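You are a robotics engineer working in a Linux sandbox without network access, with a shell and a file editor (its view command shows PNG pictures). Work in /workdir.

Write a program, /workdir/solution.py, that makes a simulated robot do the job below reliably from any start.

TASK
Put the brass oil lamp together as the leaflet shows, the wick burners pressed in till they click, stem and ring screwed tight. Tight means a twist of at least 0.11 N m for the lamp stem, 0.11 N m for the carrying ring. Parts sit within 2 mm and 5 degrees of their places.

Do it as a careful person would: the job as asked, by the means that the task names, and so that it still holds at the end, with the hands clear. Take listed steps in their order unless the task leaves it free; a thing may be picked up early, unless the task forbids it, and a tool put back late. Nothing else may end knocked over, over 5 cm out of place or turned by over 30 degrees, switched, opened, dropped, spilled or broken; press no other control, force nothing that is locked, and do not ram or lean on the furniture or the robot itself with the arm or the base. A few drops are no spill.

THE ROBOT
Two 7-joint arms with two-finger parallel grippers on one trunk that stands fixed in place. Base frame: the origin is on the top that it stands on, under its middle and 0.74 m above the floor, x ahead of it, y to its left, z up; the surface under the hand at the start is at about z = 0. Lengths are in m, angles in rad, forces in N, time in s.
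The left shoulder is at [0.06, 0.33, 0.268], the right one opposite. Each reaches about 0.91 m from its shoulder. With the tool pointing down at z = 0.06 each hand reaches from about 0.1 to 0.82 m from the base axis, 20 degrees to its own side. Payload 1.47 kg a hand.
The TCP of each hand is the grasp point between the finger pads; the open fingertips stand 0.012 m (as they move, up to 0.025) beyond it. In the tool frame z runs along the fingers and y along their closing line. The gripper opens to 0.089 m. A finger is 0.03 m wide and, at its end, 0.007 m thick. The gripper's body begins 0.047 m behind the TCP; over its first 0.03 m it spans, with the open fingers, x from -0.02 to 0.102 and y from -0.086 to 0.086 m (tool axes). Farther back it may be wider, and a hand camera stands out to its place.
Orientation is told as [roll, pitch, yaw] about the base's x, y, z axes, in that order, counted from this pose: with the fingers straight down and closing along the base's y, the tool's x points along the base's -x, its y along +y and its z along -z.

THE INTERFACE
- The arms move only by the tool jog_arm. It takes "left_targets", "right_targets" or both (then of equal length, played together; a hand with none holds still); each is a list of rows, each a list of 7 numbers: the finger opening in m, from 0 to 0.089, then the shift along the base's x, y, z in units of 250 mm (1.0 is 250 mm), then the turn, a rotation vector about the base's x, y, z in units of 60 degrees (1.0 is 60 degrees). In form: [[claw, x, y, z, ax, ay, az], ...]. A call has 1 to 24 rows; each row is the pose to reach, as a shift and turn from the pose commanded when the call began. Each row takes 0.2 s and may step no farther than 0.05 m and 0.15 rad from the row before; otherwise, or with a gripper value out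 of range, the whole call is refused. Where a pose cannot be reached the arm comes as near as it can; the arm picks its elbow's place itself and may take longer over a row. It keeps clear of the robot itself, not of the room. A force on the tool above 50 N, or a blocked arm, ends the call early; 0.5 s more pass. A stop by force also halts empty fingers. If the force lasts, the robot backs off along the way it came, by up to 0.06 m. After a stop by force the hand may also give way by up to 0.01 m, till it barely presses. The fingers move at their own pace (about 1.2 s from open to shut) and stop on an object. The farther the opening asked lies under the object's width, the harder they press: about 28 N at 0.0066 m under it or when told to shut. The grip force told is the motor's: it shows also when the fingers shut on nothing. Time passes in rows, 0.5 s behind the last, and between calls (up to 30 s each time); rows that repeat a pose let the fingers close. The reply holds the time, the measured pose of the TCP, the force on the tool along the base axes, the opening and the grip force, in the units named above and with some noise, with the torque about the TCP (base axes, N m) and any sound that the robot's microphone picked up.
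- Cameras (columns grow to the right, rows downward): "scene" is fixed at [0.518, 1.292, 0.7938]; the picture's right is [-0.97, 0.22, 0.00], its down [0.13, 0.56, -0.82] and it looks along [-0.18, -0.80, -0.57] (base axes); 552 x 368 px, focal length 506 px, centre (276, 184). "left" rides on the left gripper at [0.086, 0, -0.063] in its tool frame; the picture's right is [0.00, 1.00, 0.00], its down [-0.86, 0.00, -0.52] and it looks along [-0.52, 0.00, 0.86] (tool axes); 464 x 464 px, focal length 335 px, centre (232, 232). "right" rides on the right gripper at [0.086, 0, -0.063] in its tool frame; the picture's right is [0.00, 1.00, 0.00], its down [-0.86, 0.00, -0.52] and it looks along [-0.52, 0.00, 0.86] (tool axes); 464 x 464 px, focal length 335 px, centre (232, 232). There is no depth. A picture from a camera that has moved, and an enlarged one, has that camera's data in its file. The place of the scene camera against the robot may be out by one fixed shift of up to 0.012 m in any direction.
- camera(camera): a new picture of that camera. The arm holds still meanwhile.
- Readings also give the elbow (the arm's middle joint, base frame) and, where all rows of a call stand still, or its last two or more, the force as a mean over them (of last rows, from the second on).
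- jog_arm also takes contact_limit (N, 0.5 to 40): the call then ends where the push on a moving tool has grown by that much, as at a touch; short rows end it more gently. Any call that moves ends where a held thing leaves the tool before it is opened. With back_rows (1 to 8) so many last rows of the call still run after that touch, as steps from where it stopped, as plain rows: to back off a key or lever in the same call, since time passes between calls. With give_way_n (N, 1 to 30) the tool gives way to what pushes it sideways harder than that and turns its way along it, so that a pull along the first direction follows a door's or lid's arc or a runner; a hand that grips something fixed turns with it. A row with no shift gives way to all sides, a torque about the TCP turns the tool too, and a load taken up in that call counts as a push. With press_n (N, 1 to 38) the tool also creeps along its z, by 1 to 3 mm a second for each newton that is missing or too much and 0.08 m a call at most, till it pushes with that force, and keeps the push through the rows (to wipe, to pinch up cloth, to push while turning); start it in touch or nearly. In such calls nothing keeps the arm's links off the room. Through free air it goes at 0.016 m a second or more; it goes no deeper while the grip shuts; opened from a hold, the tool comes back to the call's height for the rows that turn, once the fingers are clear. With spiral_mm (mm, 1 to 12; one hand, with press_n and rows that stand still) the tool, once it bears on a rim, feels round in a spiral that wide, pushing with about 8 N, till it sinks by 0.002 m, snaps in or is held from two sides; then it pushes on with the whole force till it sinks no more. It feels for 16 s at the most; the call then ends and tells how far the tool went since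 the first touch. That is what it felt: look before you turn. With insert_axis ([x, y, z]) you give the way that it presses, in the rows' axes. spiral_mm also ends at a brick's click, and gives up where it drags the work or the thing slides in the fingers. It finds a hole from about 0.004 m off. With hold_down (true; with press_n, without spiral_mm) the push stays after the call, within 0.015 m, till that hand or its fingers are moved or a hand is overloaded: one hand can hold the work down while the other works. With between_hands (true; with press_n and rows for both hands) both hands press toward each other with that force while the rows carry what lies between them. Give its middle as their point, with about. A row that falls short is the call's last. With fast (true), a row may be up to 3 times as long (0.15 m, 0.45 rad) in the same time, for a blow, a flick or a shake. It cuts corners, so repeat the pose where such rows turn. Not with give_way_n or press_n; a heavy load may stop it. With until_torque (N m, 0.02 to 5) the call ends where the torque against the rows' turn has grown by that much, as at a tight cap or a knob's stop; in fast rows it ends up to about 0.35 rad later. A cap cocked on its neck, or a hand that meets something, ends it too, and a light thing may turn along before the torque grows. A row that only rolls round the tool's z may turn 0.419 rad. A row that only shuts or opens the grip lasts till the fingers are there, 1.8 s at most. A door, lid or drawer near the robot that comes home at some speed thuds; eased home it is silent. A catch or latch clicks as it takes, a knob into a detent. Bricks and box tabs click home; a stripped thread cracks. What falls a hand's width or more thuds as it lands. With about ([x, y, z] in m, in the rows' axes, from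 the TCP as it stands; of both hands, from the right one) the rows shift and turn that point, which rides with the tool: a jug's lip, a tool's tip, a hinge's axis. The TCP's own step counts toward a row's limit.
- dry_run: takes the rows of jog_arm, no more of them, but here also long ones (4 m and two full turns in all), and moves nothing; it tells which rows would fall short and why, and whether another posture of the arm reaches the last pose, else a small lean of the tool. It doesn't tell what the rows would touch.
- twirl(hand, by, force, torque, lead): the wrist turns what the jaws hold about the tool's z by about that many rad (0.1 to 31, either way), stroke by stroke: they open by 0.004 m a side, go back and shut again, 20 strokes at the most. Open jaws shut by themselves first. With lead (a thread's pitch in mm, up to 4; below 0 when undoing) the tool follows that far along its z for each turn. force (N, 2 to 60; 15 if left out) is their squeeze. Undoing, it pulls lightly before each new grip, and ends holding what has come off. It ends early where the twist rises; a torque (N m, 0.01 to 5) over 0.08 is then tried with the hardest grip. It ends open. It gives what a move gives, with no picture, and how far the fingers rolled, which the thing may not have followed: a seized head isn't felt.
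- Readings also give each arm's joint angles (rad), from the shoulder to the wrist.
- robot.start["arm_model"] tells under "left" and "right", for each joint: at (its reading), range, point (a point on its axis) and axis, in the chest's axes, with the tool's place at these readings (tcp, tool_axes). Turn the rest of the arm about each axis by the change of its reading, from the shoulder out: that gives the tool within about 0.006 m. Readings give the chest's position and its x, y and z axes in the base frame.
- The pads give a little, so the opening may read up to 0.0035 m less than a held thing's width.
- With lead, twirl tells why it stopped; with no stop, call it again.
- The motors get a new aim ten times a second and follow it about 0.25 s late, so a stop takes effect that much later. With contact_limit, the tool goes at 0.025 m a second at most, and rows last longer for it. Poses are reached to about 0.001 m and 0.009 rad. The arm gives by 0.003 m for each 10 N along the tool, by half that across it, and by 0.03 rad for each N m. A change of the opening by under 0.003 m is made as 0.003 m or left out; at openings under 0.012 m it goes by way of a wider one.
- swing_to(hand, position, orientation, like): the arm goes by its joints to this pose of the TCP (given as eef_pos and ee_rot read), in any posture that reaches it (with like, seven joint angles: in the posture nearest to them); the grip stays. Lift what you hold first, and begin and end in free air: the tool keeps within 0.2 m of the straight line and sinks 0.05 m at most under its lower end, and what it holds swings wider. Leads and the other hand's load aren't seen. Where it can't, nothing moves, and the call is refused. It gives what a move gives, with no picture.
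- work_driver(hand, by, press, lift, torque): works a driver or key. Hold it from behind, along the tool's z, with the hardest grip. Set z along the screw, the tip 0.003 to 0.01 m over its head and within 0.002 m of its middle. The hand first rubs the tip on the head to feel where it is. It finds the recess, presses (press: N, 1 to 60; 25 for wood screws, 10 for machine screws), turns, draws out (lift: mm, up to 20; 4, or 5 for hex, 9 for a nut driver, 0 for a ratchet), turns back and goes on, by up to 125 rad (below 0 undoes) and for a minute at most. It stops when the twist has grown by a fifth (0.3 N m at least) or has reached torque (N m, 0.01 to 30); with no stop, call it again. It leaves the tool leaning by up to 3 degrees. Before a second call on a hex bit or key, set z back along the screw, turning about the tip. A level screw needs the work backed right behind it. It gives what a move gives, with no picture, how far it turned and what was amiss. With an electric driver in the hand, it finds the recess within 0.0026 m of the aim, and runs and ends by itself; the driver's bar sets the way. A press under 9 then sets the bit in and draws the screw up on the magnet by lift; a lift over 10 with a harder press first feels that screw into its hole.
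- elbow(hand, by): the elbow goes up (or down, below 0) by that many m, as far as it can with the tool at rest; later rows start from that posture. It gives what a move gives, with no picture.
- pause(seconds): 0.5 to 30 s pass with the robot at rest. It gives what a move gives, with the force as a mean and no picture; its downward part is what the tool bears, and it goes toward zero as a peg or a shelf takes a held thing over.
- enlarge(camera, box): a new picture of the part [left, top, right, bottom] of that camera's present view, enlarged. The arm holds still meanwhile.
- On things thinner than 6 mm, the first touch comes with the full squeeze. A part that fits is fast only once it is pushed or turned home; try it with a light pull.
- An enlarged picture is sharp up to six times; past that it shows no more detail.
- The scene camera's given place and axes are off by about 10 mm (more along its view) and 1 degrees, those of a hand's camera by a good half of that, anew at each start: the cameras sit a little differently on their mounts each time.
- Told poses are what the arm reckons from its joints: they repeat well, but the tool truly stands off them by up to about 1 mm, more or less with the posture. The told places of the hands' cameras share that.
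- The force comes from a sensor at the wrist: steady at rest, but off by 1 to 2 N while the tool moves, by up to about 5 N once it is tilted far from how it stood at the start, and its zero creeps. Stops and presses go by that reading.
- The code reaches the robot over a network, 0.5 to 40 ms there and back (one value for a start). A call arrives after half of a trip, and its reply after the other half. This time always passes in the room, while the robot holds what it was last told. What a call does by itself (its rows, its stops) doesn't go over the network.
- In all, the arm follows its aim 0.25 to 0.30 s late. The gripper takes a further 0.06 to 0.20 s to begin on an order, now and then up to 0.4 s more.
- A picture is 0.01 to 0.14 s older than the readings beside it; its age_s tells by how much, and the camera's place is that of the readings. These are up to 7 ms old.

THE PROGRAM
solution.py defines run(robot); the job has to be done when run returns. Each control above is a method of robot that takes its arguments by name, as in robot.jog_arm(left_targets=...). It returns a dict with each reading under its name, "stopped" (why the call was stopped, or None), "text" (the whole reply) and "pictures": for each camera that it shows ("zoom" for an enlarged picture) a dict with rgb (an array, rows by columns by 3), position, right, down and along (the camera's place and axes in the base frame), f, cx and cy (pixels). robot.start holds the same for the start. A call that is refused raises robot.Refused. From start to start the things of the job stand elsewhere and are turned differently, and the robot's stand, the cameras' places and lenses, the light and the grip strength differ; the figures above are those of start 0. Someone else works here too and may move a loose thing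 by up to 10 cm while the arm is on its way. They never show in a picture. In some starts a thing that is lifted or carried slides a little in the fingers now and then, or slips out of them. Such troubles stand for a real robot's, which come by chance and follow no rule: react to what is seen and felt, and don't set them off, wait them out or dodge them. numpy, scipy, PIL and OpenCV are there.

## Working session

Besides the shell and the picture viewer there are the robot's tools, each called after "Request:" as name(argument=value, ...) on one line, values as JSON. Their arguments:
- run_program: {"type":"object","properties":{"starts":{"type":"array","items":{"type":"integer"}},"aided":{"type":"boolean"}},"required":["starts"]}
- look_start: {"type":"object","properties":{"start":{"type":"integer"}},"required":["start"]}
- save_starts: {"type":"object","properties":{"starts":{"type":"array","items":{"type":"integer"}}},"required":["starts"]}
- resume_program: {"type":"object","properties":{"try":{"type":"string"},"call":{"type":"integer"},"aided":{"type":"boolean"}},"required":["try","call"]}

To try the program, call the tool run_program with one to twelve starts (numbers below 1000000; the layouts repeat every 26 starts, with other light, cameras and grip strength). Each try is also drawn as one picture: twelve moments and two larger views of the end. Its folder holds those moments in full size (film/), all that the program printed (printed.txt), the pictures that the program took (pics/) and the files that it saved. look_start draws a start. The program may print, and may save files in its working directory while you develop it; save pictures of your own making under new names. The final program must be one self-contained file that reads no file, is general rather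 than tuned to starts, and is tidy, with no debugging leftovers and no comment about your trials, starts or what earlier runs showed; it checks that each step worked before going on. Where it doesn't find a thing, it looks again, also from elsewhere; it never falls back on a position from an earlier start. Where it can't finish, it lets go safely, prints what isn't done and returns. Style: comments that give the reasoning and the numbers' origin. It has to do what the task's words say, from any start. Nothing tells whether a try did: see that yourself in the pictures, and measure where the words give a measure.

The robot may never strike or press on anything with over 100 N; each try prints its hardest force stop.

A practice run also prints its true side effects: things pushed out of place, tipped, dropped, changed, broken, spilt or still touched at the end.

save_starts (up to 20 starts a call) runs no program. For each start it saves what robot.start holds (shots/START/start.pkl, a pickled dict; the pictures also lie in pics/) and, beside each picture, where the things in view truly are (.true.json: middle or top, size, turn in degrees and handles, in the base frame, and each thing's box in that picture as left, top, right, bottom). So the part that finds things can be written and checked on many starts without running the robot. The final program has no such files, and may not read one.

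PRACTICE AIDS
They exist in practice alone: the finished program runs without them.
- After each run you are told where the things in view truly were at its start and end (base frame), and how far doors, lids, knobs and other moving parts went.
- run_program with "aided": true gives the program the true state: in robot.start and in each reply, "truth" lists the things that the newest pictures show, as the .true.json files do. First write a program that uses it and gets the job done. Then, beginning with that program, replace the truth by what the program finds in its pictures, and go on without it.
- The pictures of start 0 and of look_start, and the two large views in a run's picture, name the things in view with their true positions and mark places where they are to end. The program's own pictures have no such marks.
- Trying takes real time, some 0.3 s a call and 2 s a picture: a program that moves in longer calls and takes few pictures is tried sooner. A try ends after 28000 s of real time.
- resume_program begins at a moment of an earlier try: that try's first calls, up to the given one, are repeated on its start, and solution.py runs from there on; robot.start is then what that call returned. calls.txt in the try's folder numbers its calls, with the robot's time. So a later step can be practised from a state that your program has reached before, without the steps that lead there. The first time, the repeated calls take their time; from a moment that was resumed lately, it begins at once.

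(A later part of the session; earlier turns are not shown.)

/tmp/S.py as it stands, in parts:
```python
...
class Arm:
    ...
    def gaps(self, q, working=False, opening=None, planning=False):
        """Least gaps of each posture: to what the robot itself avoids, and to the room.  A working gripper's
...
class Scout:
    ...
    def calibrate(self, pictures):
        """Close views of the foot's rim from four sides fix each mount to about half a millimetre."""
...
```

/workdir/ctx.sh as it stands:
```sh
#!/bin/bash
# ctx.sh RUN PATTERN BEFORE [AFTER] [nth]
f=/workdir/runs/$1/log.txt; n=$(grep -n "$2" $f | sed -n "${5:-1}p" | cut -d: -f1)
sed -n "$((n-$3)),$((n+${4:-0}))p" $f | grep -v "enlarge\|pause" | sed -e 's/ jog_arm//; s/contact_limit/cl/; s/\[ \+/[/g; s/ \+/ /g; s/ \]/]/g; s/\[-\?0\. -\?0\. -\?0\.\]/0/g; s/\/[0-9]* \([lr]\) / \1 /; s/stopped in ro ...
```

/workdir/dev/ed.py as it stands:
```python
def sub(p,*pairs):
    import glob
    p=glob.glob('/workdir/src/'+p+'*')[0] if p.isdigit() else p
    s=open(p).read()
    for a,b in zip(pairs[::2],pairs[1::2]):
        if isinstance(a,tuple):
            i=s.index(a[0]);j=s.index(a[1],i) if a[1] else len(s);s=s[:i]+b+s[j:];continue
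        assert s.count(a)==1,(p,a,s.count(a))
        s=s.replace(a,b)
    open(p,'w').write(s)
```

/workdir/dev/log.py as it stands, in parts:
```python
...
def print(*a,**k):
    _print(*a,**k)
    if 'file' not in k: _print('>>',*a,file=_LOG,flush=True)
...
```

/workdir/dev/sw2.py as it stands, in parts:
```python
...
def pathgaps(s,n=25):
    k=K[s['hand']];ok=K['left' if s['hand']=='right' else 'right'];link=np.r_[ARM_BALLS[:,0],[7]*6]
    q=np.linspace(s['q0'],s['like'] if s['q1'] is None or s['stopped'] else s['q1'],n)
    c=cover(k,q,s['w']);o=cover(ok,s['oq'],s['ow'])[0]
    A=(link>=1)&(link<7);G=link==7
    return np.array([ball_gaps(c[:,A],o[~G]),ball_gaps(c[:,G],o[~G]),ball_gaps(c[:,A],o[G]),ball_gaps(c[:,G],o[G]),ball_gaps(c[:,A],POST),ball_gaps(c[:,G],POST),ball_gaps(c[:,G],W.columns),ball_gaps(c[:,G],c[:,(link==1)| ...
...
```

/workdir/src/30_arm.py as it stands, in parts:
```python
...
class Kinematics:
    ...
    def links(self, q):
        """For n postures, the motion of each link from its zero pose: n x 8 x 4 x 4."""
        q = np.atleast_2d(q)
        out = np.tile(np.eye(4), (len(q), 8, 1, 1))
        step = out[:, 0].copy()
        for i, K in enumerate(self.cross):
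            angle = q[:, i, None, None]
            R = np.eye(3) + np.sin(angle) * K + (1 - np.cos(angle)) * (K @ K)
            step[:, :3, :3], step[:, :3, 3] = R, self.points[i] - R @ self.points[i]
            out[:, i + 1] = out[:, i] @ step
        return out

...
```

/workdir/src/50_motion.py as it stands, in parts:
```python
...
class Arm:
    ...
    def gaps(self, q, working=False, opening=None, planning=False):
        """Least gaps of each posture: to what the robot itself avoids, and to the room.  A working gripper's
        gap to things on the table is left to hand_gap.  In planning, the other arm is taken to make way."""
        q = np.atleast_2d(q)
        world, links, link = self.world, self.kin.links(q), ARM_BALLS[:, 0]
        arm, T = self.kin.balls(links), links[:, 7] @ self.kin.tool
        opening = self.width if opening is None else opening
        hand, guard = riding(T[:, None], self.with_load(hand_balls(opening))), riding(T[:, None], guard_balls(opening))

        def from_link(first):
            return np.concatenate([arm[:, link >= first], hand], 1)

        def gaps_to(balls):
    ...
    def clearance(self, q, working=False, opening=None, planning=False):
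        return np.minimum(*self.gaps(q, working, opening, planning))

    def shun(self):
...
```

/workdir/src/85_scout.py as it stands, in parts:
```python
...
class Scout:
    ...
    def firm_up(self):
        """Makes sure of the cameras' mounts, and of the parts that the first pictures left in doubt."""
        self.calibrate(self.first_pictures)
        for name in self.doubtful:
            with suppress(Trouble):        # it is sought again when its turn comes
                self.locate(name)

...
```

```bash
cd /workdir && cat src/60_picture.py
```

```text
# ---------------------------------------------------------------- pictures

def chroma(rgb):
    """Log ratios red to green and green to blue, which do not depend on the exposure."""
    logs = np.log(rgb + 12.0)      # the offset keeps the grain of dark places small
    return logs[..., 0] - logs[..., 1], logs[..., 1] - logs[..., 2]


def sample(image, uv, outside=0):
    flat = np.clip(uv, -5, 5000).astype(np.float32).reshape(-1, 2)
    padded = np.vstack([flat, np.zeros((1000 - len(flat) % 1000, 2), np.float32)]).reshape(-1, 1000, 2)
    values = cv2.remap(image, padded, None, cv2.INTER_LINEAR, borderValue=outside)
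    return values.reshape(-1, *image.shape[2:])[:len(flat)].reshape(uv.shape[:-1] + image.shape[2:])


def fill_hull(canvas, uv, value):
    hull = cv2.convexHull(np.clip(uv, -2e4, 2e4).astype(np.float32))
    cv2.fillConvexPoly(canvas, np.round(hull * 16).astype(np.int32), value, shift=4)


class Picture:
    """One picture of a hand camera, with a map of how much each pixel looks like each material."""

    def __init__(self, data, arm):
        self.rgb = cv2.GaussianBlur(np.asarray(data["rgb"], np.float32), (0, 0), 0.7)
        self.f, self.centre = data["f"], np.array([data["cx"], data["cy"]]) - 0.5
        self.told = frame(rot(rotvec(np.c_[data["right"], data["down"], data["along"]])), data["position"])
        self.arm, self._mount, self._camera = arm, None, None
        self.cover = np.full(self.rgb.shape[:2], 9, np.float32)     # depth of what blocks the view
        for ball in np.vstack([POST] + [a.body()[:len(ARM_BALLS)] for a in (arm, arm.other)]):
            self.block(ball[:3] + 0.9 * ball[3] * unit(grid(*[(-1, -0.3, 0.3, 1)] * 3)))
        for _, corners in arm.world.stand:
            self.block(corners)
        self.block_boxes(arm.pose, hand_boxes(arm.width)[:8])
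        self.block_boxes(arm.other.pose, hand_boxes(arm.other.width))
        self.classify()

    def classify(self):
        """Thresholds lie between the clusters in (red/green, green/blue): table (0.19, 0.12),
        boards (0.33, 0.27), brass (0.25, above 0.5), copper (above 0.45, up to 1.3 times that), bead (below 0)."""
        rgb = self.rgb * self.arm.white
        red, yellow = chroma(rgb)
        wood = (red > 0.11) & (red < 0.45) & (yellow < red + 0.02) & (self.cover > 5)
        shade = np.median(rgb[..., 1][wood]) + 5 if wood.mean() > 0.02 else 85
        r, g, b = np.moveaxis(rgb / min(shade, 100), -1, 0)
        brass = ramp(yellow - red, 0.08, 0.26) * ramp(yellow, 0.3, 0.48)
        ruddy = 1 - brass * ramp(yellow - 1.35 * red, 0.01, 0.17)      # between the two clusters, it may be either metal
        copper = np.max([ramp(red, 0.44, 0.56), ramp(red + yellow, 0.8, 0.95), ramp(r - g, 0.55, 0.8)], 0) * ruddy
        # Polished copper mirrors the lamps.  Unlike white paint or a window, such a glaring patch
        # has a warm rim and does not run out of the picture.
        glare = ramp(r, 2.1, 2.45)
        patches = ndimage.label(cv2.dilate(glare, np.ones((5, 5))) > 0)[0]
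        rim = np.bincount(patches.ravel(), ((g < 2.3) * (np.maximum(copper, brass) - 0.08)).ravel())
        rim[np.r_[patches[0], patches[-1], patches[:, 0], patches[:, -1]]] = 0
        glare *= rim[patches] > 0
        pale = ramp(b, 1.1, 1.5) * ramp(-red, -0.15, -0.09) * ramp(red, -0.12, -0.05)
        self.maps = {"brass": brass, "copper": np.maximum(copper, glare * ruddy), "dull copper": copper,
                     "pale": pale, "steel": pale, "blue": ramp(-red - yellow, 0.05, 0.4),
                     "board": ramp(yellow, 0.15, 0.24) * ramp(red, 0.2, 0.27) * ramp(g, 0.75, 0.95),
                     "wood": ramp(red, 0.08, 0.14) * ramp(red - yellow, -0.06, 0)}
        self.maps = {name: np.uint8(255 * m) for name, m in self.maps.items()}

    @property
    def camera(self):
        if self._mount is not self.arm.mount:
            self._mount = self.arm.mount
            self._camera = self.told @ frame(rot(self._mount[3:]), self._mount[:3])
        return self._camera

    def project(self, points):
        local = (points - self.camera[:3, 3]) @ self.camera[:3, :3]
        depth = local[..., 2]
        return self.centre + self.f * local[..., :2] / np.maximum(depth, 0.004)[..., None], depth

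    def block(self, corners, depth=None):
        """Notes a convex body that hides what lies behind it."""
        uv, depths = self.project(corners)
        if depths.max() > 0.02:
            mask = np.zeros(self.cover.shape, np.uint8)
            fill_hull(mask, uv[depths > 0.004], 1)
            np.minimum(self.cover, depth or depths.mean(), out=self.cover, where=mask > 0)

    def block_boxes(self, tool, boxes):
        """Fingers are close to what they hold, so their depth is worked out for each pixel."""
        view = inv(tool) @ self.camera
        for box in boxes:
            uv, depths = self.project(apply(tool, box_corners(box)))
            if depths.min() > 0.004:
                mask = np.zeros(self.cover.shape, np.uint8)
                fill_hull(mask, uv, 1)
                v, u = np.nonzero(mask)
                rays = np.c_[(np.c_[u, v] - self.centre) / self.f, np.ones(len(u))] @ view[:3, :3].T
                self.cover[v, u] = np.minimum(self.cover[v, u], box_entry(box, view[:3, 3], rays))

    def sees(self, points):
        uv, depth = self.project(points)
        return (depth > 0.03) & (sample(self.cover, np.round(uv)) > depth)

    def shows(self, material, points):
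        return sample(self.maps[material], self.project(points)[0]) / 255

    def project_pieces(self, pieces, T):
        cuts = np.cumsum([len(points) for _, points in pieces])[:-1]
        world = apply(T, np.vstack([points for _, points in pieces]))
        return np.split(self.project(world)[0], cuts), np.split(world, cuts)

    def outline(self, pieces, T, others=()):
        """Points on the model's outline: place in space, outward normal in the picture, colour.
        Left out are those that the other pieces hide, or back with the same colour."""
        uvs, worlds = self.project_pieces(pieces, T)
        low = np.maximum(np.min([uv.min(0) for uv in uvs], 0), 0) - 3
        span = (np.minimum(np.max([uv.max(0) for uv in uvs], 0), self.cover.shape[::-1]) + 3 - low).max()
        scale = 400 / max(span, 10)
        canvas = np.zeros((400, 400), np.uint8)
        points, normals, colours = [], [], []
        for (colour, _), uv, world in zip(pieces, uvs, worlds):
            uv = (uv - low) * scale
            fill_hull(canvas, uv, 255)
            ring = cv2.convexHull(uv.astype(np.float32), returnPoints=False)[:, 0]
            ring = np.r_[ring, ring[0]]
            sides = np.diff(uv[ring], axis=0)
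            along = np.r_[0, np.cumsum(norm(sides))]
            where = np.interp(np.arange(2, along[-1], max(6, scale, along[-1] / 400)), along, np.arange(len(ring)))
            side, share = where.astype(int), (where % 1)[:, None]
            points.append(world[ring[side]] + share * (world[ring[side + 1]] - world[ring[side]]))
            normals.append(unit(sides[side][:, ::-1] * [1, -1]))
            colours += [colour] * len(side)
        points, normals, colours = np.vstack(points), np.vstack(normals), np.array(colours, str)
        at, depth = self.project(points)
        beside = (at - low) * scale + 2.5 * normals
        # Steel mirrors its surroundings and has no colour to go by.
        keep = (sample(canvas, beside, 255) == 0) & self.sees(points) & (colours != "steel")
        if others:
            for (colour, _), uv, world in zip(others, *self.project_pieces(others, np.eye(4))):
                uv = (uv - low) * scale
                if (uv.max(0) > 0).all() and (uv.min(0) < 400).all():
                    canvas[:] = 0
                    fill_hull(canvas, uv, 255)
                    behind = (colours != colour) & (self.project(world.mean(0))[1] > depth + 0.008)
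                    keep &= behind | (sample(canvas, beside) == 0)
        return points[keep], normals[keep], colours[keep]

    def edges(self, pieces, T, reach, others=()):
        """Looks across the outline, within reach, for the place where each colour ends.
        Gives the points, their outward directions in space, the offsets (m) and how plain each is."""
        points, normals, colours = self.outline(pieces, T, others)
        if not len(points):
            return points, points, np.zeros(0), np.zeros(0)
        uv, depth = self.project(points)
        span = max(reach * self.f / np.median(depth), 2.0)
        step = max(span / 14, 0.7)
        n = int(span / step) + 5
        offsets = np.arange(-n, n + 1) * step
        lines = uv[:, None] + offsets[:, None] * normals[:, None]
        coloured = np.zeros(lines.shape[:2])
        for colour in set(colours) - {"pale"}:
            coloured[colours == colour] = sample(self.maps[colour], lines[colours == colour]) / 255
        across = np.array([1, 1, 1, 1, 0, -1, -1, -1, -1]) / 4
        rgb = sample(self.rgb, lines)
        # A sharp step in brightness counts for a little where the colour tells nothing: before a background
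        # of like colour, in deep shade, and on the wick, which is darker than a window and lighter than the table.
        likely = np.maximum(np.maximum(coloured, (colours == "pale")[:, None]), ramp(-rgb.max(2), -70, -45))
        contrast = norm(ndimage.correlate1d(np.log(rgb + 12), across, axis=1))
        faint = 0.35 * ndimage.correlate1d(likely, across.clip(0), axis=1) * ramp(contrast, 0.2, 0.45)
        fall = np.maximum(ndimage.correlate1d(coloured, across, axis=1), faint)
        slope = norm(np.gradient(rgb, axis=1))
        free = ndimage.minimum_filter1d(sample(self.cover, np.round(lines)), 5, axis=1) > depth[:, None] - 0.004
        merit = fall * np.sqrt(slope) * free * np.exp(-0.7 * (offsets / span) ** 2)
        k, rows = merit[:, 4:-4].argmax(1) + 4, np.arange(len(uv))
        plain = ramp((fall * free)[rows, k], 0.15, 0.5)
        k += slope[rows[:, None], k[:, None] + [-1, 0, 1]].argmax(1) - 1
        a, b, c = (slope[rows, k + i] for i in (-1, 0, 1))
        pixels = offsets[k] + step * np.clip(0.5 * (a - c) / np.minimum(a - 2 * b + c, -1e-6), -0.6, 0.6)
        local = np.c_[normals, -((uv - self.centre) * normals).sum(1) / self.f]
        found = points, local @ self.camera[:3, :3].T, pixels * depth / self.f, plain
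        lit = rgb[:, n - 4:n + 5].max((1, 2)) > 30       # a shaded edge before a black finger tells nothing
        return [column[free[:, n] & (lit | (plain > 0.5))] for column in found]


# ---------------------------------------------------------------- fitting models to pictures

def freedom(shift, turn, axes=np.eye(3)):
    """Stiffness that holds a fit to its first guess: spreads in mm and degrees along the axes."""
    spread = np.r_[np.broadcast_to(shift, 3) * MM, np.broadcast_to(turn, 3) * DEG]
    both = np.kron(np.eye(2), axes)
    return both @ np.diag(spread ** -2.0) @ both.T


ON_TABLE = freedom((20, 20, 0.05), (0.02, 0.02, 20))
ANYHOW = freedom(10, 15)
MOUNT_PRIOR = freedom(6, 0.6)       # as the robot's data sheet gives it
ARM_ERROR = 0.5 * MM                # spread of the tool's true place about the told one


class Fit:
    """A model whose pose is being fitted, among other pieces that stay where they are.
    quality is the share of its outline that lies on edges, support the number of such points in each
    picture; spread is how uncertain the pivot's place is against that of the last model fitted with it."""

    def __init__(self, pieces, pose, stiffness, others=(), pivot=None):
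        self.pieces, self.pose, self.stiffness, self.others = pieces, pose, stiffness, others
        self.pivot = np.vstack([points for _, points in pieces]).mean(0) if pivot is None else pivot
        self.moved, self.quality, self.support, self.spread = np.zeros(6), 0.0, {}, np.inf


def refine(fits, pictures, reaches=(6, 5, 4, 3, 2, 1.4, 1, 0.7), calibrate=False, anchor=None):
    """Gauss-Newton on all outlines in all pictures, with edges sought within shrinking reaches (mm).
    Each picture may shift by the arm's error, except the anchor: the poses then come out as the arm
    in that posture reckons them.  With calibrate, the cameras' mounts are unknowns too."""
    mounts = 6 * len(fits)
    size = mounts + 12 + 4 * len(pictures)
    slips = np.zeros((len(pictures), 4))        # each picture's shift, and by how many pixels blur swells things
    arms = {p.arm.hand: p.arm for p in pictures}
    for reach in np.array(reaches) * MM:
        H, g = np.zeros((size, size)), np.zeros(size)

        def prior(at, stiffness, value):
            H[at:at + len(value), at:at + len(value)] += stiffness
            g[at:at + len(value)] -= stiffness @ value

        for i, hand in enumerate(HANDS):
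            if calibrate and hand in arms:
                prior(mounts + 6 * i, MOUNT_PRIOR, arms[hand].mount)
            else:
                prior(mounts + 6 * i, 1e16 * np.eye(6), np.zeros(6))
        for j, slip in enumerate(slips):
            spread = np.array([1e-6 if pictures[j] is anchor else ARM_ERROR] * 3 + [0.3])
            prior(mounts + 12 + 4 * j, np.diag(spread ** -2.0), slip)
        for i, fit in enumerate(fits):
            prior(6 * i, fit.stiffness, fit.moved)
            pivot = apply(fit.pose, fit.pivot)
            fit.support, count = {}, 0
            for j, picture in enumerate(pictures):
                if not picture.sees(apply(fit.pose, np.vstack([p[::6] for _, p in fit.pieces]))).any():
                    continue
                points, out, offset, plain = picture.edges(fit.pieces, shifted(fit.pose, slips[j, :3]), reach, fit.others)
                if len(points) < 12:
                    continue
                C = picture.camera
                pixel = norm(pivot - C[:3, 3]) / picture.f
                offset -= pixel * slips[j, 3]
                fit.support[picture] = np.sum((plain > 0.3) & (np.abs(offset) < max(0.6 * MM, pixel)))
                count += len(points)
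                J = np.c_[out, np.cross(points - pivot, out),
                          -out @ C[:3, :3], -np.cross(points - C[:3, 3], out) @ C[:3, :3], out, np.full(len(out), pixel)]
                # Neighbouring points err alike, so a picture counts as 40 of them at most.
                weight = (plain / (1 + (offset / max(reach / 2.5, 0.7 * pixel)) ** 2) ** 2
                          * min(1, 40 / len(points)) / max(0.12 * MM, 0.3 * pixel) ** 2)
                m, s = mounts + 6 * HANDS.index(picture.arm.hand), mounts + 12 + 4 * j
                at = np.r_[6 * i:6 * i + 6, m:m + 6, s:s + 4]
                H[np.ix_(at, at)] += J.T @ (J * weight[:, None])
                g[at] += J.T @ (weight * offset)
            fit.quality = sum(fit.support.values()) / max(count, 1)
        step = np.linalg.solve(H, g)
        for i, fit in enumerate(fits):
            d = step[6 * i:6 * i + 6]
            fit.pose = shifted(turned(fit.pose, d[3:], apply(fit.pose, fit.pivot)), d[:3])
            fit.moved = fit.moved + d
        for i, hand in enumerate(HANDS):
            if calibrate and hand in arms:
                arms[hand].mount = arms[hand].mount + step[mounts + 6 * i:mounts + 6 * i + 6]
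        slips += step[mounts + 12:].reshape(-1, 4)
    for i, fit in enumerate(fits[:-1]):
        apart = np.eye(3, size, 6 * i) - np.eye(3, size, mounts - 6)
        fit.spread = np.sqrt(np.linalg.eigvalsh(apart[:2] @ np.linalg.solve(H, apart[:2].T)).max())
    return fits[0]


def any_way_up(shape):
    """Directions all round the part, some 20 degrees apart, leaving out those that look alike."""
    ups = []
    for polar in np.arange(0, 181, 20 if shape.fold else 15) * DEG:
        count = max(1, round(16 * np.sin(polar) / shape.fold)) if shape.fold else 1
        for around in np.arange(count) * 2 * np.pi / (count * max(shape.fold, 1)):
            ups.append(np.sin(polar) * level(around - np.pi / 2) + np.cos(polar) * EZ)
    return ups


def resting_poses(shape, rests):
    """The ways the part may lie, each with its middle over the origin and its lowest point at z = 0."""
    for up in rests:
        upright = abs(up[2]) > 0.999
        for yaw in np.arange(0, 360 / (shape.fold or 360) if upright else 360, 15) * DEG:
            R = rot(EZ * yaw) @ rot(least_turn(up, EZ))
            yield frame(R, np.r_[-(R @ shape.middle)[:2], -(shape.corners @ R[2]).min()])


def match(shape, pictures, spot, radius, others, rests):
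    """Coarse search round a spot on the table: slides the silhouette of each resting pose over the
    colour maps.  What the other parts explain doesn't count.  Gives (score, pose), best first."""
    spot = np.r_[spot[:2], 0]
    cell = np.clip(shape.reach / 22, 1 * MM, 2.2 * MM)
    steps = np.arange(-radius, radius + 1e-9, cell)
    places = spot + grid(steps, steps, (0, 0.008, 0.016))        # on the table or up on a board
    half = int((shape.reach + 0.007) / cell)
    extent = half + int((1.4 * radius + 0.02 + (shape is STEM) * 0.1) / cell)
    colours = sorted({colour for colour, _ in shape.pieces})
    crops = []
    for picture in pictures:
        centre, depth = picture.project(spot + 0.02 * EZ)
        scale = max(depth, 0.03) / picture.f / cell
        uv = centre + grid(*[np.arange(-extent, extent + 1)] * 2)[:, ::-1].reshape(2 * extent + 1, -1, 2) / scale
        taken = np.zeros(uv.shape[:2], np.uint8)
        for _, piece in others:
            fill_hull(taken, (picture.project(piece)[0] - centre) * scale + extent, 1)
        usable = (sample(picture.cover, np.round(uv)) > depth) & (taken == 0)
        maps = {c: sample(cv2.GaussianBlur(picture.maps[c], (0, 0), 0.5 / scale), uv) / np.float32(255) for c in colours}
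        own = np.max([m for c, m in maps.items() if c not in ("pale", "steel")], 0) * usable
        crops.append((picture, centre, scale, np.dstack([(1.5 * m - 0.5) * usable for m in maps.values()] + [-own])))
    found = []
    for T in resting_poses(shape, rests):
        middle, score = apply(T, shape.middle), 0
        for picture, centre, scale, evidence in crops:
            origin = picture.project(spot + middle)[0]
            labels = np.zeros((2 * half + 1,) * 2, np.uint8)
            uvs, worlds = picture.project_pieces(shape.pieces, shifted(T, spot))
            for i in np.argsort([-norm(w.mean(0) - picture.told[:3, 3]) for w in worlds]):
                fill_hull(labels, (uvs[i] - origin) * scale + half, colours.index(shape.pieces[i][0]) + 1)
            band = (cv2.dilate(labels, np.ones((7, 7), np.uint8)) > 0) & (labels == 0)
            template = np.dstack([labels == i + 1 for i in range(len(colours))] + [band]).astype(np.float32)
            scores = cv2.matchTemplate(evidence, template, cv2.TM_CCORR) / max((labels > 0).sum(), 1)
            score = score + sample(scores, (picture.project(places + middle)[0] - centre) * scale + extent - half, -1)
        found.append((score.max() / len(crops), shifted(T, places[score.argmax()])))
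    return sorted(found, key=lambda f: -f[0])
```

```bash
cd /workdir && cat > /tmp/e2.py <<'EOF'
exec(open('dev/ed.py').read())
sub('50','''        q = np.atleast_2d(q)
        world, links, link''','''        world, links, link''',
'''        return np.minimum(*self.gaps(q, working, opening, planning))
''','''        q = np.atleast_2d(q)
        batches = np.array_split(q, len(q) // 250 + 1)        # to keep the tables of distances small
        return np.concatenate([np.minimum(*self.gaps(batch, working, opening, planning)) for batch in batches])
''')
sub('85','''        self.calibrate(self.first_pictures)
''','''        self.calibrate(self.first_pictures)
        self.first_pictures = []
''')
EOF
python3 /tmp/e2.py; export OMP_NUM_THREADS=1 OPENBLAS_NUM_THREADS=1; time python3 -W ignore /tmp/mem.py 21 | tr '\n' ';'; cat src/80_grips.py
```

```text
imports (118, 118);setup (174, 174) [13, 48];foot (174, 174) [13, 13];font (174, 174) [13, 13];shield (174, 174) [13, 13];lid (174, 174) [13, 13];ring (174, 174) [13, 13];bead (178, 178) [14, 31];burner 1 (178, 178) [14, 29];burner 2 (178, 178) [14, 29];burner 3 (178, 178) [14, 14];stem (189, 189) [18, 40];bead (189, 189) [18, 30];font (203, 203) [20, 53];burner 1 (203, 203) [20, 39];burner 2 (203, 203) [20, 31];burner 3 (203, 203) [20, 32];lid (203, 203) [22, 39];shield (203, 203) [22, 42];ring (203, 203) [23, 45];shield (203, 203) [23, 31];
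# ---------------------------------------------------------------- choosing a grip

# Places on the pads, in the tool's x and z, where the middle of the held stretch may come to lie.
PAD_X, PAD_Z = np.arange(-15, 15.1, 1.5)[:, None] * MM, np.arange(-3, 29, 1.0) * MM
AMPLE, SCANT = 4.5 * MM, 1.3 * MM       # gaps: no worry, and just over the arm's error
PLAY = 10 * MM                          # how much wider than the part the fingers come down
LET_GO = 7 * MM                         # and how much they open to let go
HOVER = 0.07

Plan = namedtuple("Plan", "cost arm grip hold goal postures")


def careful_boxes(opening, shut_to=None):
    """Far from the pads, an error of a degree or two counts: the gripper's body is taken 4 mm larger."""
    boxes = hand_boxes(opening, shut_to)
    boxes[8:] += np.array([[-4], [4]]) * MM
    return boxes


def table_gaps(R, centre, boxes):
    """The gripper's height over the table, for each place of the centre on the pads."""
    return centre[2] + (boxes * R[2]).min(1).sum(1).min() - PAD_X * R[2, 0] - PAD_Z * R[2, 2]


def point_gaps(local, boxes):
    """Likewise its gap to points, which are given from the centre along the tool's axes."""
    squares = np.full((PAD_X.size, PAD_Z.size), AMPLE ** 2, np.float32)
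    least, most = np.array([PAD_X.min(), 0, PAD_Z.min()]) - AMPLE, np.array([PAD_X.max(), 0, PAD_Z.max()]) + AMPLE
    local = inside(local, boxes[:, 0].min(0) - most, boxes[:, 1].max(0) - least)
    for low, high in boxes if len(local) else []:
        near = inside(local, low - most, high - least)
        if len(near):
            dx, dy, dz = (np.maximum(0, np.maximum(low[i] - v, v - high[i])).astype(np.float32) ** 2
                          for i, v in enumerate(near[:, i, None, None] + by for i, by in enumerate((PAD_X, 0, PAD_Z))))
            squares = np.minimum(squares, (dx + dy + dz).min(0))
    return np.sqrt(squares)


def column_cost(world, R, centre, opening):
    """For the same places: the robot stops short where a guard ball touches an arm's column."""
    near = world.columns[norm(world.columns[:, :3] - centre) < 0.27]
    if not len(near):
        return 0
    tcp = centre - PAD_X[..., None] * R[:, 0] - PAD_Z[:, None] * R[:, 2]
    gaps = ball_gaps(riding(frame(R), guard_balls(opening)) + np.insert(tcp, 3, 0, -1)[:, :, None], near)
    gaps = np.minimum(gaps, norm(tcp[..., :2] - near[0, :2]) - 0.1 * (tcp[..., 2] > 0.036))       # see way_out
    return np.where(gaps < -2 * MM, np.inf, (np.maximum(0, 12 * MM - gaps) / (10 * MM)) ** 2)


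def gap_cost(gaps):
    return np.where(gaps < SCANT, np.inf, (np.maximum(0, AMPLE - gaps) / (3 * MM)) ** 3)


def hold_cost(axis, length, width):
    """A long line of contact, well inside the pads' edges, keeps the part from pivoting."""
    t = np.linspace(-length / 2, length / 2, 21)[:, None, None]
    from_edge = np.minimum(0.015 - np.abs(PAD_X + t * axis[0]), fingertip(width) - PAD_Z - t * axis[2])
    line = ramp(from_edge, 0.5 * MM, 3.5 * MM).mean(0) * length
    off_centre = (PAD_X ** 2 + (PAD_Z - 0.008) ** 2) / 0.04 ** 2
    return np.where(line < 1.5 * MM, np.inf, 7 * MM / np.maximum(line, MM) + off_centre)


@lru_cache(maxsize=None)
def own_cost(shape, hold, side, pitch):
    """How well the pads hold the part, and how clear of it the rest of the gripper stays."""
    R, boxes = hold.axes @ tool_axes(side, pitch), careful_boxes(hold.width + PLAY, hold.width)
    local = (shape.cloud - hold.centre) @ R
    beside = local[np.abs(local[:, 1]) > hold.width / 2 + 0.5 * MM]       # the rest lies between the pads
    gaps = np.minimum(point_gaps(beside, boxes[[0, 1, 2, 4, 5, 6]]), point_gaps(local, boxes[[3, *range(7, 13)]]))
    return np.float32(hold_cost(hold.axes[:, 2] @ R, hold.length, hold.width) + gap_cost(gaps))


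def tilt_cost(R):
    """Upright tools reach best, and feel forces best."""
    return 0.3 * (np.arccos(np.clip(-R[2, 2], -1, 1)) / (45 * DEG)) ** 2 + 2 * R[2, 1] ** 2


def way_up(tool, by):
    """The way straight up from a pose, which is the way down to it too."""
    return [shifted(tool, h * EZ) for h in (0, by / 2, by)]


def way_out(world, tool):
    """Likewise the way from and to a part on the table.  It keeps to the plane of the pads.  The robot lets
    the TCP within 0.112 m of an arm's column only close over the table: there the way begins with a level slide."""
    out = min((tool[:3, 3] - base for base in world.bases), key=norm) * (1, 1, 0)
    along = unit(np.cross(tool[:3, 1], EZ))
    up = np.cross(along, tool[:3, 1])
    low = shifted(tool, along * (along @ unit(out)) * max(0, 0.119 - norm(out)) * (tool[2, 3] < 0.045))
    return [tool, low, shifted(low, HOVER * up / up[2])]


def way_is_free(world, way, boxes, without=()):
    points = world.points(apply(way[0], 0.015 * EZ), without)
    return all(hand_gap(T, boxes, points) > 0.6 * MM
               for a, b in zip(way, way[1:]) for T in np.linspace(a, b, int(gap(a, b)[0] / 0.006) + 1, endpoint=False))


class Grips:
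    """Searches the ways to move one part, while all else stays where it is."""

    def __init__(self, arms, world, name, rough=False):
        self.arms, self.world, self.name, self.shape = arms, world, name, KIT[name]
        self.holds = self.shape.pinches if rough else self.shape.holds
        self.surroundings, self.rooms, self.reaches = {}, {}, {}        # results that are asked for again and again

    def room_cost(self, hold, T, R, play):
        """With the part at T and the tool's axes R in the part's frame, for each place on the pads."""
        place, R = apply(T, hold.centre), T[:3, :3] @ R
        if R[2, 2] > 0.1 or abs(R[2, 1]) > 0.72:
            return np.inf
        spot = tuple(place.round(4))
        key = (hold, play, spot, *R.round(3).ravel())
        if key not in self.rooms:
            boxes = careful_boxes(hold.width + play, hold.least)
            gaps = table_gaps(R, place, boxes)
            if gaps.max() >= SCANT:
                if spot not in self.surroundings:
                    self.surroundings[spot] = self.world.points(place, [self.name]) - place
                gaps = np.minimum(gaps, point_gaps(self.surroundings[spot] @ R, boxes))
            cost = gap_cost(gaps) + tilt_cost(R) + column_cost(self.world, R, place, hold.width + play)
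            self.rooms[key] = np.float32(cost) if np.isfinite(cost).any() else np.inf
        return self.rooms[key]

    def choices(self, pose, goals):
        """(cost, part's pose in the tool frame, hold, goal) for every grip with which the gripper has
        room both where the part lies and at a goal."""
        choices, ups = [], np.array(goals)[:, 2, :3]
        for hold in self.holds:
            for pitch, side in grid(np.arange(-180, 180, 7.5), hold.sides) * DEG:
                R = hold.axes @ tool_axes(side, pitch)
                if (ups @ R[:, 2]).min() > 0.1:
                    continue
                cost = self.room_cost(hold, pose, R, PLAY)
                if np.isfinite(cost).any():
                    cost = cost + own_cost(self.shape, hold, side, pitch)
                for goal in goals if np.isfinite(cost).any() else []:
                    total = cost + self.room_cost(hold, goal, R, LET_GO)
                    i, k = np.unravel_index(total.argmin(), total.shape)
                    if np.isfinite(total[i, k]):
                        grip = frame(R.T, (PAD_X[i, 0], 0, PAD_Z[k]) - R.T @ hold.centre)
                        choices.append((total[i, k], grip, hold, goal))
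        return sorted(choices, key=lambda c: c[0])

    def reaching(self, arm, ways):
        """Costs and postures, worked out once for ways within a centimetre or so of each other."""
        keys = [(arm, *a[:3, :3].round(2).ravel(), *(np.r_[a[:3, 3], b[:3, 3] - a[:3, 3]] / 0.012).round()) for a, _, b in ways]
        new = {key: way for key, way in zip(keys, ways) if key not in self.reaches}
        if new:
            opening = self.shape.holds[0].width + PLAY
            self.reaches.update(zip(new, zip(*arm.best_postures(list(new.values()), opening))))
        return [self.reaches[key] for key in keys]

    def plan(self, pose, goals, rise):
        """The cheapest way for one hand to take the part and lower it by rise to one of the goals, or None."""
        choices, best = self.choices(pose, goals), None
        for first in range(0, len(choices), 200):
            batch, plans = choices[first:first + 200], []
            if best and best.cost < batch[0][0] + 0.7:
                break
            for arm in self.arms:
                takes = self.reaching(arm, [way_out(self.world, pose @ inv(c[1])) for c in batch])
                takes = [(c, take) for c, take in zip(batch, takes) if np.isfinite(take[0])]
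                puts = self.reaching(arm, [way_up(c[3] @ inv(c[1]), rise) for c, _ in takes])
                plans += [Plan(c[0] + take[0] + put[0], arm, *c[1:], take[1]) for (c, take), put in zip(takes, puts)]
            for plan in sorted(plans, key=lambda p: p.cost)[:40]:
                if plan.cost >= (best.cost if best else np.inf):
                    break
                take, put = way_out(self.world, pose @ inv(plan.grip)), way_up(plan.goal @ inv(plan.grip), rise)
                width, least = plan.hold.width, plan.hold.least
                if (way_is_free(self.world, take, hand_boxes(width + PLAY))
                        and way_is_free(self.world, take, hand_boxes(width, least), [self.name])
                        and way_is_free(self.world, put, hand_boxes(width + LET_GO, least), [self.name])):
                    best = plan
        return best


def best_way(arms, world, tools, by, opening, without, shut_to=None, stroke=()):
    """Of several tool poses, the one that an arm best comes straight down to, and from which it can
    make the motions of the stroke: (arm, index, postures)."""
    boxes, points = careful_boxes(opening, shut_to), world.points(apply(tools[0], 0.015 * EZ), without)
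    paths = [[motion @ T for motion in stroke[::-1]] + way_up(T, by) for T in tools]
    gaps = [min(hand_gap(T, boxes, points) for T in path[:-2]) for path in paths]
    room = [gap_cost(max(g, SCANT)) + tilt_cost(T) + 100 * (g <= 0) for g, T in zip(gaps, tools)]
    ways = []
    for arm in arms:
        costs, postures = arm.best_postures(paths, opening)
        ways += [(cost + room[i], arm, i, postures[i]) for i, cost in enumerate(costs) if np.isfinite(cost)]
    for _, arm, i, postures in sorted(ways, key=lambda w: w[0]):
        if way_is_free(world, way_up(tools[i], by), hand_boxes(opening, shut_to), without):
            return arm, i, postures
    raise NoWay("no hand gets there")


def free_spots(world, name):
    """A few places on the table with room all round, handy for both arms."""
    spots = grid(np.arange(0.2, 0.6, 0.02), np.arange(-0.4, 0.6, 0.02), [0])
    spots = spots[on_plan(cv2.erode(world.top, np.ones((35, 35))), spots) > 0]
    things = np.vstack([world.furniture] + [apply(T, KIT[n].sparse) for n, T in world.poses.items() if n != name])
    room = np.minimum(cKDTree(things[:, :2]).query(spots[:, :2])[0], norm(spots - world.poses["foot"][:3, 3]) - 0.12)
    merit = np.minimum(room, 0.14) - 0.3 * sum(np.maximum(0, np.abs(norm(spots - base) - 0.45) - 0.1) for base in world.bases)
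    chosen = []
    for i in np.argsort(-merit):
        if room[i] > min(KIT[name].reach, 0.065) + 0.015 and all(norm(spots[i] - s) > 0.1 for s in chosen):
            chosen.append(spots[i])
    return chosen[:4]

real	1m33.026s
user	1m32.806s
sys	0m0.107s
```

```bash
cd /workdir && ./ctx.sh 047_start177 "not clicked" 42 3 | cut -c1-210; grep -c REFUSED runs/047_*/log.txt | tr '\n' ' '; grep -c REFUSED runs/045_*/log.txt | tr '\n' ' '
```

```text
#428 t640 l 2x w0.000 [-0.9 -1.3 -24.4] [0.1 0.2 4.1] cl=4 -> [163. 268.8 232.2] F [0.1 -0.8 0.2] w0.0/23N
#430 t642 l 9x w0.000 [-0. -0. -24.7] 0 cl=4 -> [163.5 268.8 208.4] F [0.4 -1. 0.] w0.0/23N
#432 t645 l 11x w0.000 [-0. -0. -8.] 0 cl=2 -> [163.5 269. 206.5] F [-0.1 -0.7 0.1] w0.0/23N left hand out of reach, approached as far as the arm can:
#433 t646 l 3x w0.000 [0. 0. -1.5] 0 -> [163.5 269. 206.4] F [0. -0.7 0.] w0.0/23N
#434 t647 l 3x w0.000 [-0.1 0. -1.5] 0 -> [163.5 269. 206.4] F [0. -0.6 0.1] w0.0/23N
#435 t648 l 3x w0.000 [-0.1 0.1 -1.5] 0 -> [163.5 269. 206.4] F [-0.1 -0.5 -0.2] w0.0/22N
#436 t649 l 3x w0.000 [-0.1 0.1 -1.5] 0 -> [163.5 269. 206.5] F [0.1 -0.5 0.1] w0.0/23N
#437 t650 l 3x w0.000 [-0.1 0.1 -1.5] 0 -> [163.5 269. 206.5] F [0.1 -0.6 0.1] w0.0/23N
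#438 t652 l 3x w0.000 [-0.1 0. -1.5] 0 -> [163.5 269. 206.4] F [0. -0.6 0.2] w0.0/23N
#439 t653 l 3x w0.000 [-0.1 0. -1.5] 0 -> [163.5 269. 206.4] F [-0.1 -0.6 0.3] w0.0/23N
#440 t654 l 3x w0.000 [-0.1 0.1 -1.5] 0 -> [163.5 269. 206.5] F [-0.1 -0.5 0.1] w0.0/23N
#441 t655 l 3x w0.000 [-0.1 0.1 -1.5] 0 -> [163.5 269. 206.5] F [0. -0.7 0.2] w0.0/23N
#442 t656 l 3x w0.000 [-0.1 0.1 -1.5] 0 -> [163.5 269. 206.4] F [0.2 -0.6 0.1] w0.0/22N
#443 t657 l 3x w0.000 [-0.1 0.1 -1.5] 0 -> [163.5 269. 206.5] F [0.1 -0.7 0.1] w0.0/23N
#444 t658 l 3x w0.000 [-0.1 0.1 -1.5] 0 -> [163.5 269. 206.4] F [0. -0.4 0.1] w0.0/23N
#445 t660 l 3x w0.000 [-0.1 0.1 -1.5] 0 -> [163.5 269. 206.4] F [0.1 -0.5 0.3] w0.0/22N
#446 t661 l 3x w0.000 [-0.1 0.1 -1.5] 0 -> [163.5 269. 206.5] F [-0.1 -0.5 0.2] w0.0/22N
#447 t662 l 3x w0.000 [-0.1 0.1 -1.5] 0 -> [163.5 269. 206.5] F [0.1 -0.5 0.1] w0.0/22N
#448 t663 l 3x w0.000 [-0.1 0.1 -1.5] 0 -> [163.5 269. 206.4] F [0.1 -0.6 0.] w0.0/23N
#449 t664 l 3x w0.000 [-0.1 0.1 -1.5] 0 -> [163.5 269. 206.4] F [-0.1 -0.7 0.2] w0.0/23N
#450 t665 l 3x w0.000 [-0.1 0.1 -1.5] 0 -> [163.5 269. 206.5] F [0.2 -0.6 0.2] w0.0/23N
#451 t667 l 3x w0.000 [-0.1 0.1 -1.5] 0 -> [163.5 269. 206.5] F [0.2 -0.7 0.3] w0.0/22N
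#452 t668 l 3x w0.000 [-0.1 0.1 -1.5] 0 -> [163.5 269. 206.4] F [0.1 -0.7 0.2] w0.0/23N
#453 t669 l 3x w0.000 [-0.1 0.1 -1.5] 0 -> [163.5 269. 206.5] F [0. -0.6 0.2] w0.0/22N
#454 t670 l 3x w0.000 [-0.1 0.1 -1.5] 0 -> [163.5 269. 206.5] F [0. -0.6 0.3] w0.0/23N
#455 t671 l 3x w0.000 [-0.1 0.1 -1.5] 0 -> [163.5 269. 206.5] F [0.1 -0.7 0.1] w0.0/22N
#456 t672 l 3x w0.000 [-0.1 0.1 -1.5] 0 -> [163.5 269. 206.4] F [0.1 -0.6 0.2] w0.0/22N
#457 t674 l 3x w0.000 [-0.1 0. -1.5] 0 -> [163.5 269. 206.4] F [0.1 -0.7 0.4] w0.0/22N
#458 t675 l 3x w0.000 [-0.1 0.1 -1.5] 0 -> [163.5 269. 206.4] F [0. -0.5 0.3] w0.0/23N
#459 t676 l 3x w0.000 [-0.1 0.1 -1.5] 0 -> [163.5 269. 206.5] F [0.1 -0.5 0.2] w0.0/23N
#460 t677 l 3x w0.000 [-0.1 0.1 -1.5] 0 -> [163.5 269. 206.4] F [0. -0.2 0.4] w0.0/23N
#461 t678 l 3x w0.000 [-0.1 0.1 -1.5] 0 -> [163.5 269. 206.5] F [-0.1 -0.6 0.3] w0.0/22N
#462 t679 l 3x w0.000 [-0.1 0.1 -1.5] 0 -> [163.5 269. 206.5] F [0.1 -0.5 0.3] w0.0/23N
#463 t680 l 3x w0.000 [-0.1 0.1 -1.5] 0 -> [163.5 269. 206.5] F [0. -0.6 0.2] w0.0/23N
#464 t682 l 3x w0.000 [-0.1 0.1 -1.5] 0 -> [163.5 269. 206.4] F [0.1 -0.6 0.1] w0.0/23N
#465 t683 l 3x w0.000 [-0.1 0.1 -1.5] 0 -> [163.5 269. 206.4] F [-0.1 -0.6 0.2] w0.0/22N
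#466 t684 l 3x w0.000 [-0.1 0.1 -1.5] 0 -> [163.5 269. 206.5] F [0.1 -0.4 0.4] w0.0/22N
#467 t688 l 18x w0.000 [2.5 -1.9 51.] 0 -> [165.2 267.1 257.8] F [0.5 -0.7 0.3] w0.0/23N
#468 t689 l 1x w0.000 [0. 0. 20.] 0 -> [165. 266.5 277.2] F [0.5 -0.4 0.6] w0.0/23N
#469 t690 l 2x w0.020 0 0 -> [165.1 266.9 277.4] F [0.6 -0.6 0.5] w20.0/0N
#470 t691 l 1x w0.020 [0. 0. 10.] 0 -> [165.1 266.9 287.8] F [0.4 -1. 0.2] w20.0/0N
>> burner 2: the wick burner has not clicked home
CHECKPOINT freed 470
#471 t693 l swing_to -> [257.7 267. 286.9] F [0.2 -0.6 0.3] w20.0/0N dq0.08
runs/047_start177/log.txt:9 runs/047_start208/log.txt:9 runs/047_start209/log.txt:3 runs/047_start210/log.txt:0 runs/047_start217/log.txt:0 runs/047_start220/log.txt:0 runs/047_start223/log.txt:0 runs/047_start224/log.txt:12 runs/047_start228/log.txt:0 runs/047_start229/log.txt:1 runs/047_start230/log.txt:0 runs/045_start176/log.txt:23 runs/045_start177/log.txt:0 runs/045_start179/log.txt:5 runs/045_start180/log.txt:2 runs/045_start183/log.txt:6 runs/045_start184/log.txt:2 runs/045_start187/log.txt:1 runs/045_start197/log.txt:5 runs/045_start198/log.txt:9 runs/045_start204/log.txt:14 
```

```bash
cd /workdir && cat > /tmp/a.py <<'EOF'
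import sys;sys.argv.append('fresh')
exec(open('/workdir/dev/sw2.py').read())
R=[s for s in rows if s['run'].startswith('047')]
print(len(R),'swings')
for s in R:
    if s['q1'] is None or s['dq']>0.3:
        print(s['run'][9:],s['n'],s['hand'][0],'dq%.1f'%s['dq'],'len%.1f'%np.abs(s['like']-s['q0']).max(),s['like'],pathgaps(s).min(1).round().astype(int),s.get('why','')[30:110])
EOF
python3 -W ignore /tmp/a.py | cut -c1-250
```

```text
2647 swings
177 61 l dq9.0 len1.2 [-2.79 -0.75  0.33  2.1   0.23  1.76 -0.31] [ 12 376  33 354 182 400 233 164 179]  it found no way there; nothing moved
177 62 l dq9.0 len0.7 [-2.79 -0.75  0.33  2.1   0.23  1.76 -0.31] [ 12 376  33 354 182 403 246 164 179]  it found no way there; nothing moved
177 63 l dq9.0 len0.4 [-2.79 -0.75  0.33  2.1   0.23  1.76 -0.31] [ 13 376  33 354 209 412 252 164 179]  it found no way there; nothing moved
177 64 l dq9.0 len0.3 [-2.79 -0.75  0.33  2.1   0.23  1.76 -0.31] [ 11 375  32 352 231 423 253 164 179]  it found no way there; nothing moved
177 65 l dq9.0 len0.2 [-2.79 -0.75  0.33  2.1   0.23  1.76 -0.31] [ 11 375  32 352 240 432 253 164 179]  it found no way there; nothing moved
177 65 l dq9.0 len0.2 [-2.79 -0.75  0.33  2.1   0.23  1.76 -0.31] [ 11 375  32 352 240 432 253 164 179]  it found no way there; nothing moved
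177 65 l dq9.0 len0.1 [-2.66 -0.72  0.24  2.1   0.18  1.75 -0.28] [ 15 376  35 353 240 432 253 170 180]  it found no way there; nothing moved
177 66 l dq9.0 len0.2 [-2.66 -0.72  0.24  2.1   0.18  1.75 -0.28] [ 15 376  33 353 234 434 253 170 180]  it found no way there; nothing moved
177 66 l dq9.0 len0.1 [-2.58 -0.71  0.18  2.1   0.16  1.74 -0.25] [ 18 377  33 353 234 434 253 173 180]  it found no way there; nothing moved
208 303 l dq9.0 len0.4 [ 2.04  0.52 -2.39  2.15  0.39  1.65 -0.01] [ 19 255  42 127 175 475 234 204 171]  it found no way there; nothing moved
208 304 l dq9.0 len0.3 [ 2.04  0.52 -2.39  2.15  0.39  1.65 -0.01] [ 19 255  39 127 175 475 234 204 171]  it found no way there; nothing moved
208 304 l dq9.0 len0.1 [ 1.9   0.47 -2.26  2.09  0.44  1.69  0.05] [ 19 268  39 136 189 484 242 214 176]  it found no way there; nothing moved
208 304 l dq9.0 len0.1 [ 1.84  0.45 -2.2   2.06  0.47  1.71  0.08] [ 21 274  39 138 197 488 247 220 178]  it found no way there; nothing moved
208 305 l dq9.0 len0.6 [ 2.41  0.82 -2.79  2.37  0.26  1.56 -0.32] [ 36 199  42  85 115 429 205 166 152]  it found no way there; nothing moved
208 305 l dq9.0 len0.3 [ 2.3   0.53 -2.69  2.12  0.35  1.64 -0.19] [ 39 258  42 139 178 486 258 220 175]  it found no way there; nothing moved
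208 306 l dq9.0 len0.2 [ 2.3   0.53 -2.69  2.12  0.35  1.64 -0.19] [ 37 258  42 139 178 486 258 220 175]  it found no way there; nothing moved
208 307 l dq9.0 len0.2 [ 2.3   0.53 -2.69  2.12  0.35  1.64 -0.19] [ 25 258  42 139 178 486 258 220 175]  it found no way there; nothing moved
208 307 l dq9.0 len0.1 [ 2.2   0.52 -2.62  2.09  0.39  1.66 -0.21] [ 25 265  42 147 179 493 265 227 177]  it found no way there; nothing moved
209 247 l dq9.0 len0.6 [-0.72 -0.14  0.01  2.04  1.25 -0.25 -0.81] [ 427  906  706 1150  224  751  445  345  172]  it found no way there; nothing moved
209 369 r dq9.0 len0.1 [ 0.99 -0.04  0.42  1.96 -0.12  1.58 -0.14] [ 20  43 358 370 151  73 139 230 196] : it found no way there; nothing moved
209 370 r dq9.0 len0.1 [ 0.99 -0.04  0.42  1.96 -0.12  1.58 -0.14] [ 20  43 358 370 151  73 139 237 196] : it found no way there; nothing moved
224 476 r dq9.0 len0.5 [ 0.41  0.29  1.36  1.85 -0.46  2.37 -2.29] [ 31 114 358 458  54  58  78   1 147] : it found no way there; nothing moved
224 477 r dq9.0 len0.3 [ 0.41  0.29  1.36  1.85 -0.46  2.37 -2.29] [ 31 114 358 458  86  58 137  53 183] : it found no way there; nothing moved
224 478 r dq9.0 len0.1 [ 0.41  0.29  1.36  1.85 -0.46  2.37 -2.29] [ 31 114 358 458  93  58 170  80 197] : it found no way there; nothing moved
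224 479 r dq9.0 len0.1 [ 0.41  0.29  1.36  1.85 -0.46  2.37 -2.29] [ 31 114 357 458  95  58 186  93 204] : it found no way there; nothing moved
224 796 l dq9.0 len1.4 [-1.87 -0.7   0.17  2.11  0.11  1.73 -0.15] [ 10 342  98 383 157 512 248 179 180]  it found no way there; nothing moved
224 797 l dq9.0 len0.7 [-1.87 -0.7   0.17  2.11  0.11  1.73 -0.15] [ 10 386  98 458 157 512 248 179 180]  it found no way there; nothing moved
224 798 l dq9.0 len0.4 [-1.87 -0.7   0.17  2.11  0.11  1.73 -0.15] [ 10 386  98 458 157 512 248 179 180]  it found no way there; nothing moved
224 798 l dq9.0 len0.2 [-1.69 -0.63  0.15  2.06  0.14  1.72 -0.07] [ 28 394 112 465 158 536 259 196 184]  it found no way there; nothing moved
224 798 l dq9.0 len0.1 [-1.6  -0.6   0.14  2.04  0.16  1.72 -0.03] [ 39 396 119 467 163 547 264 205 186]  it found no way there; nothing moved
224 798 l dq9.0 len0.4 [-1.87 -0.7   0.17  2.11  0.11  1.73 -0.15] [ 10 386  98 458 157 512 248 179 180]  it found no way there; nothing moved
224 798 l dq9.0 len0.2 [-1.69 -0.63  0.15  2.06  0.14  1.72 -0.07] [ 28 394 112 465 158 536 259 196 184]  it found no way there; nothing moved
224 798 l dq9.0 len0.1 [-1.6  -0.6   0.14  2.04  0.16  1.72 -0.03] [ 39 396 119 467 163 547 264 205 186]  it found no way there; nothing moved
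```

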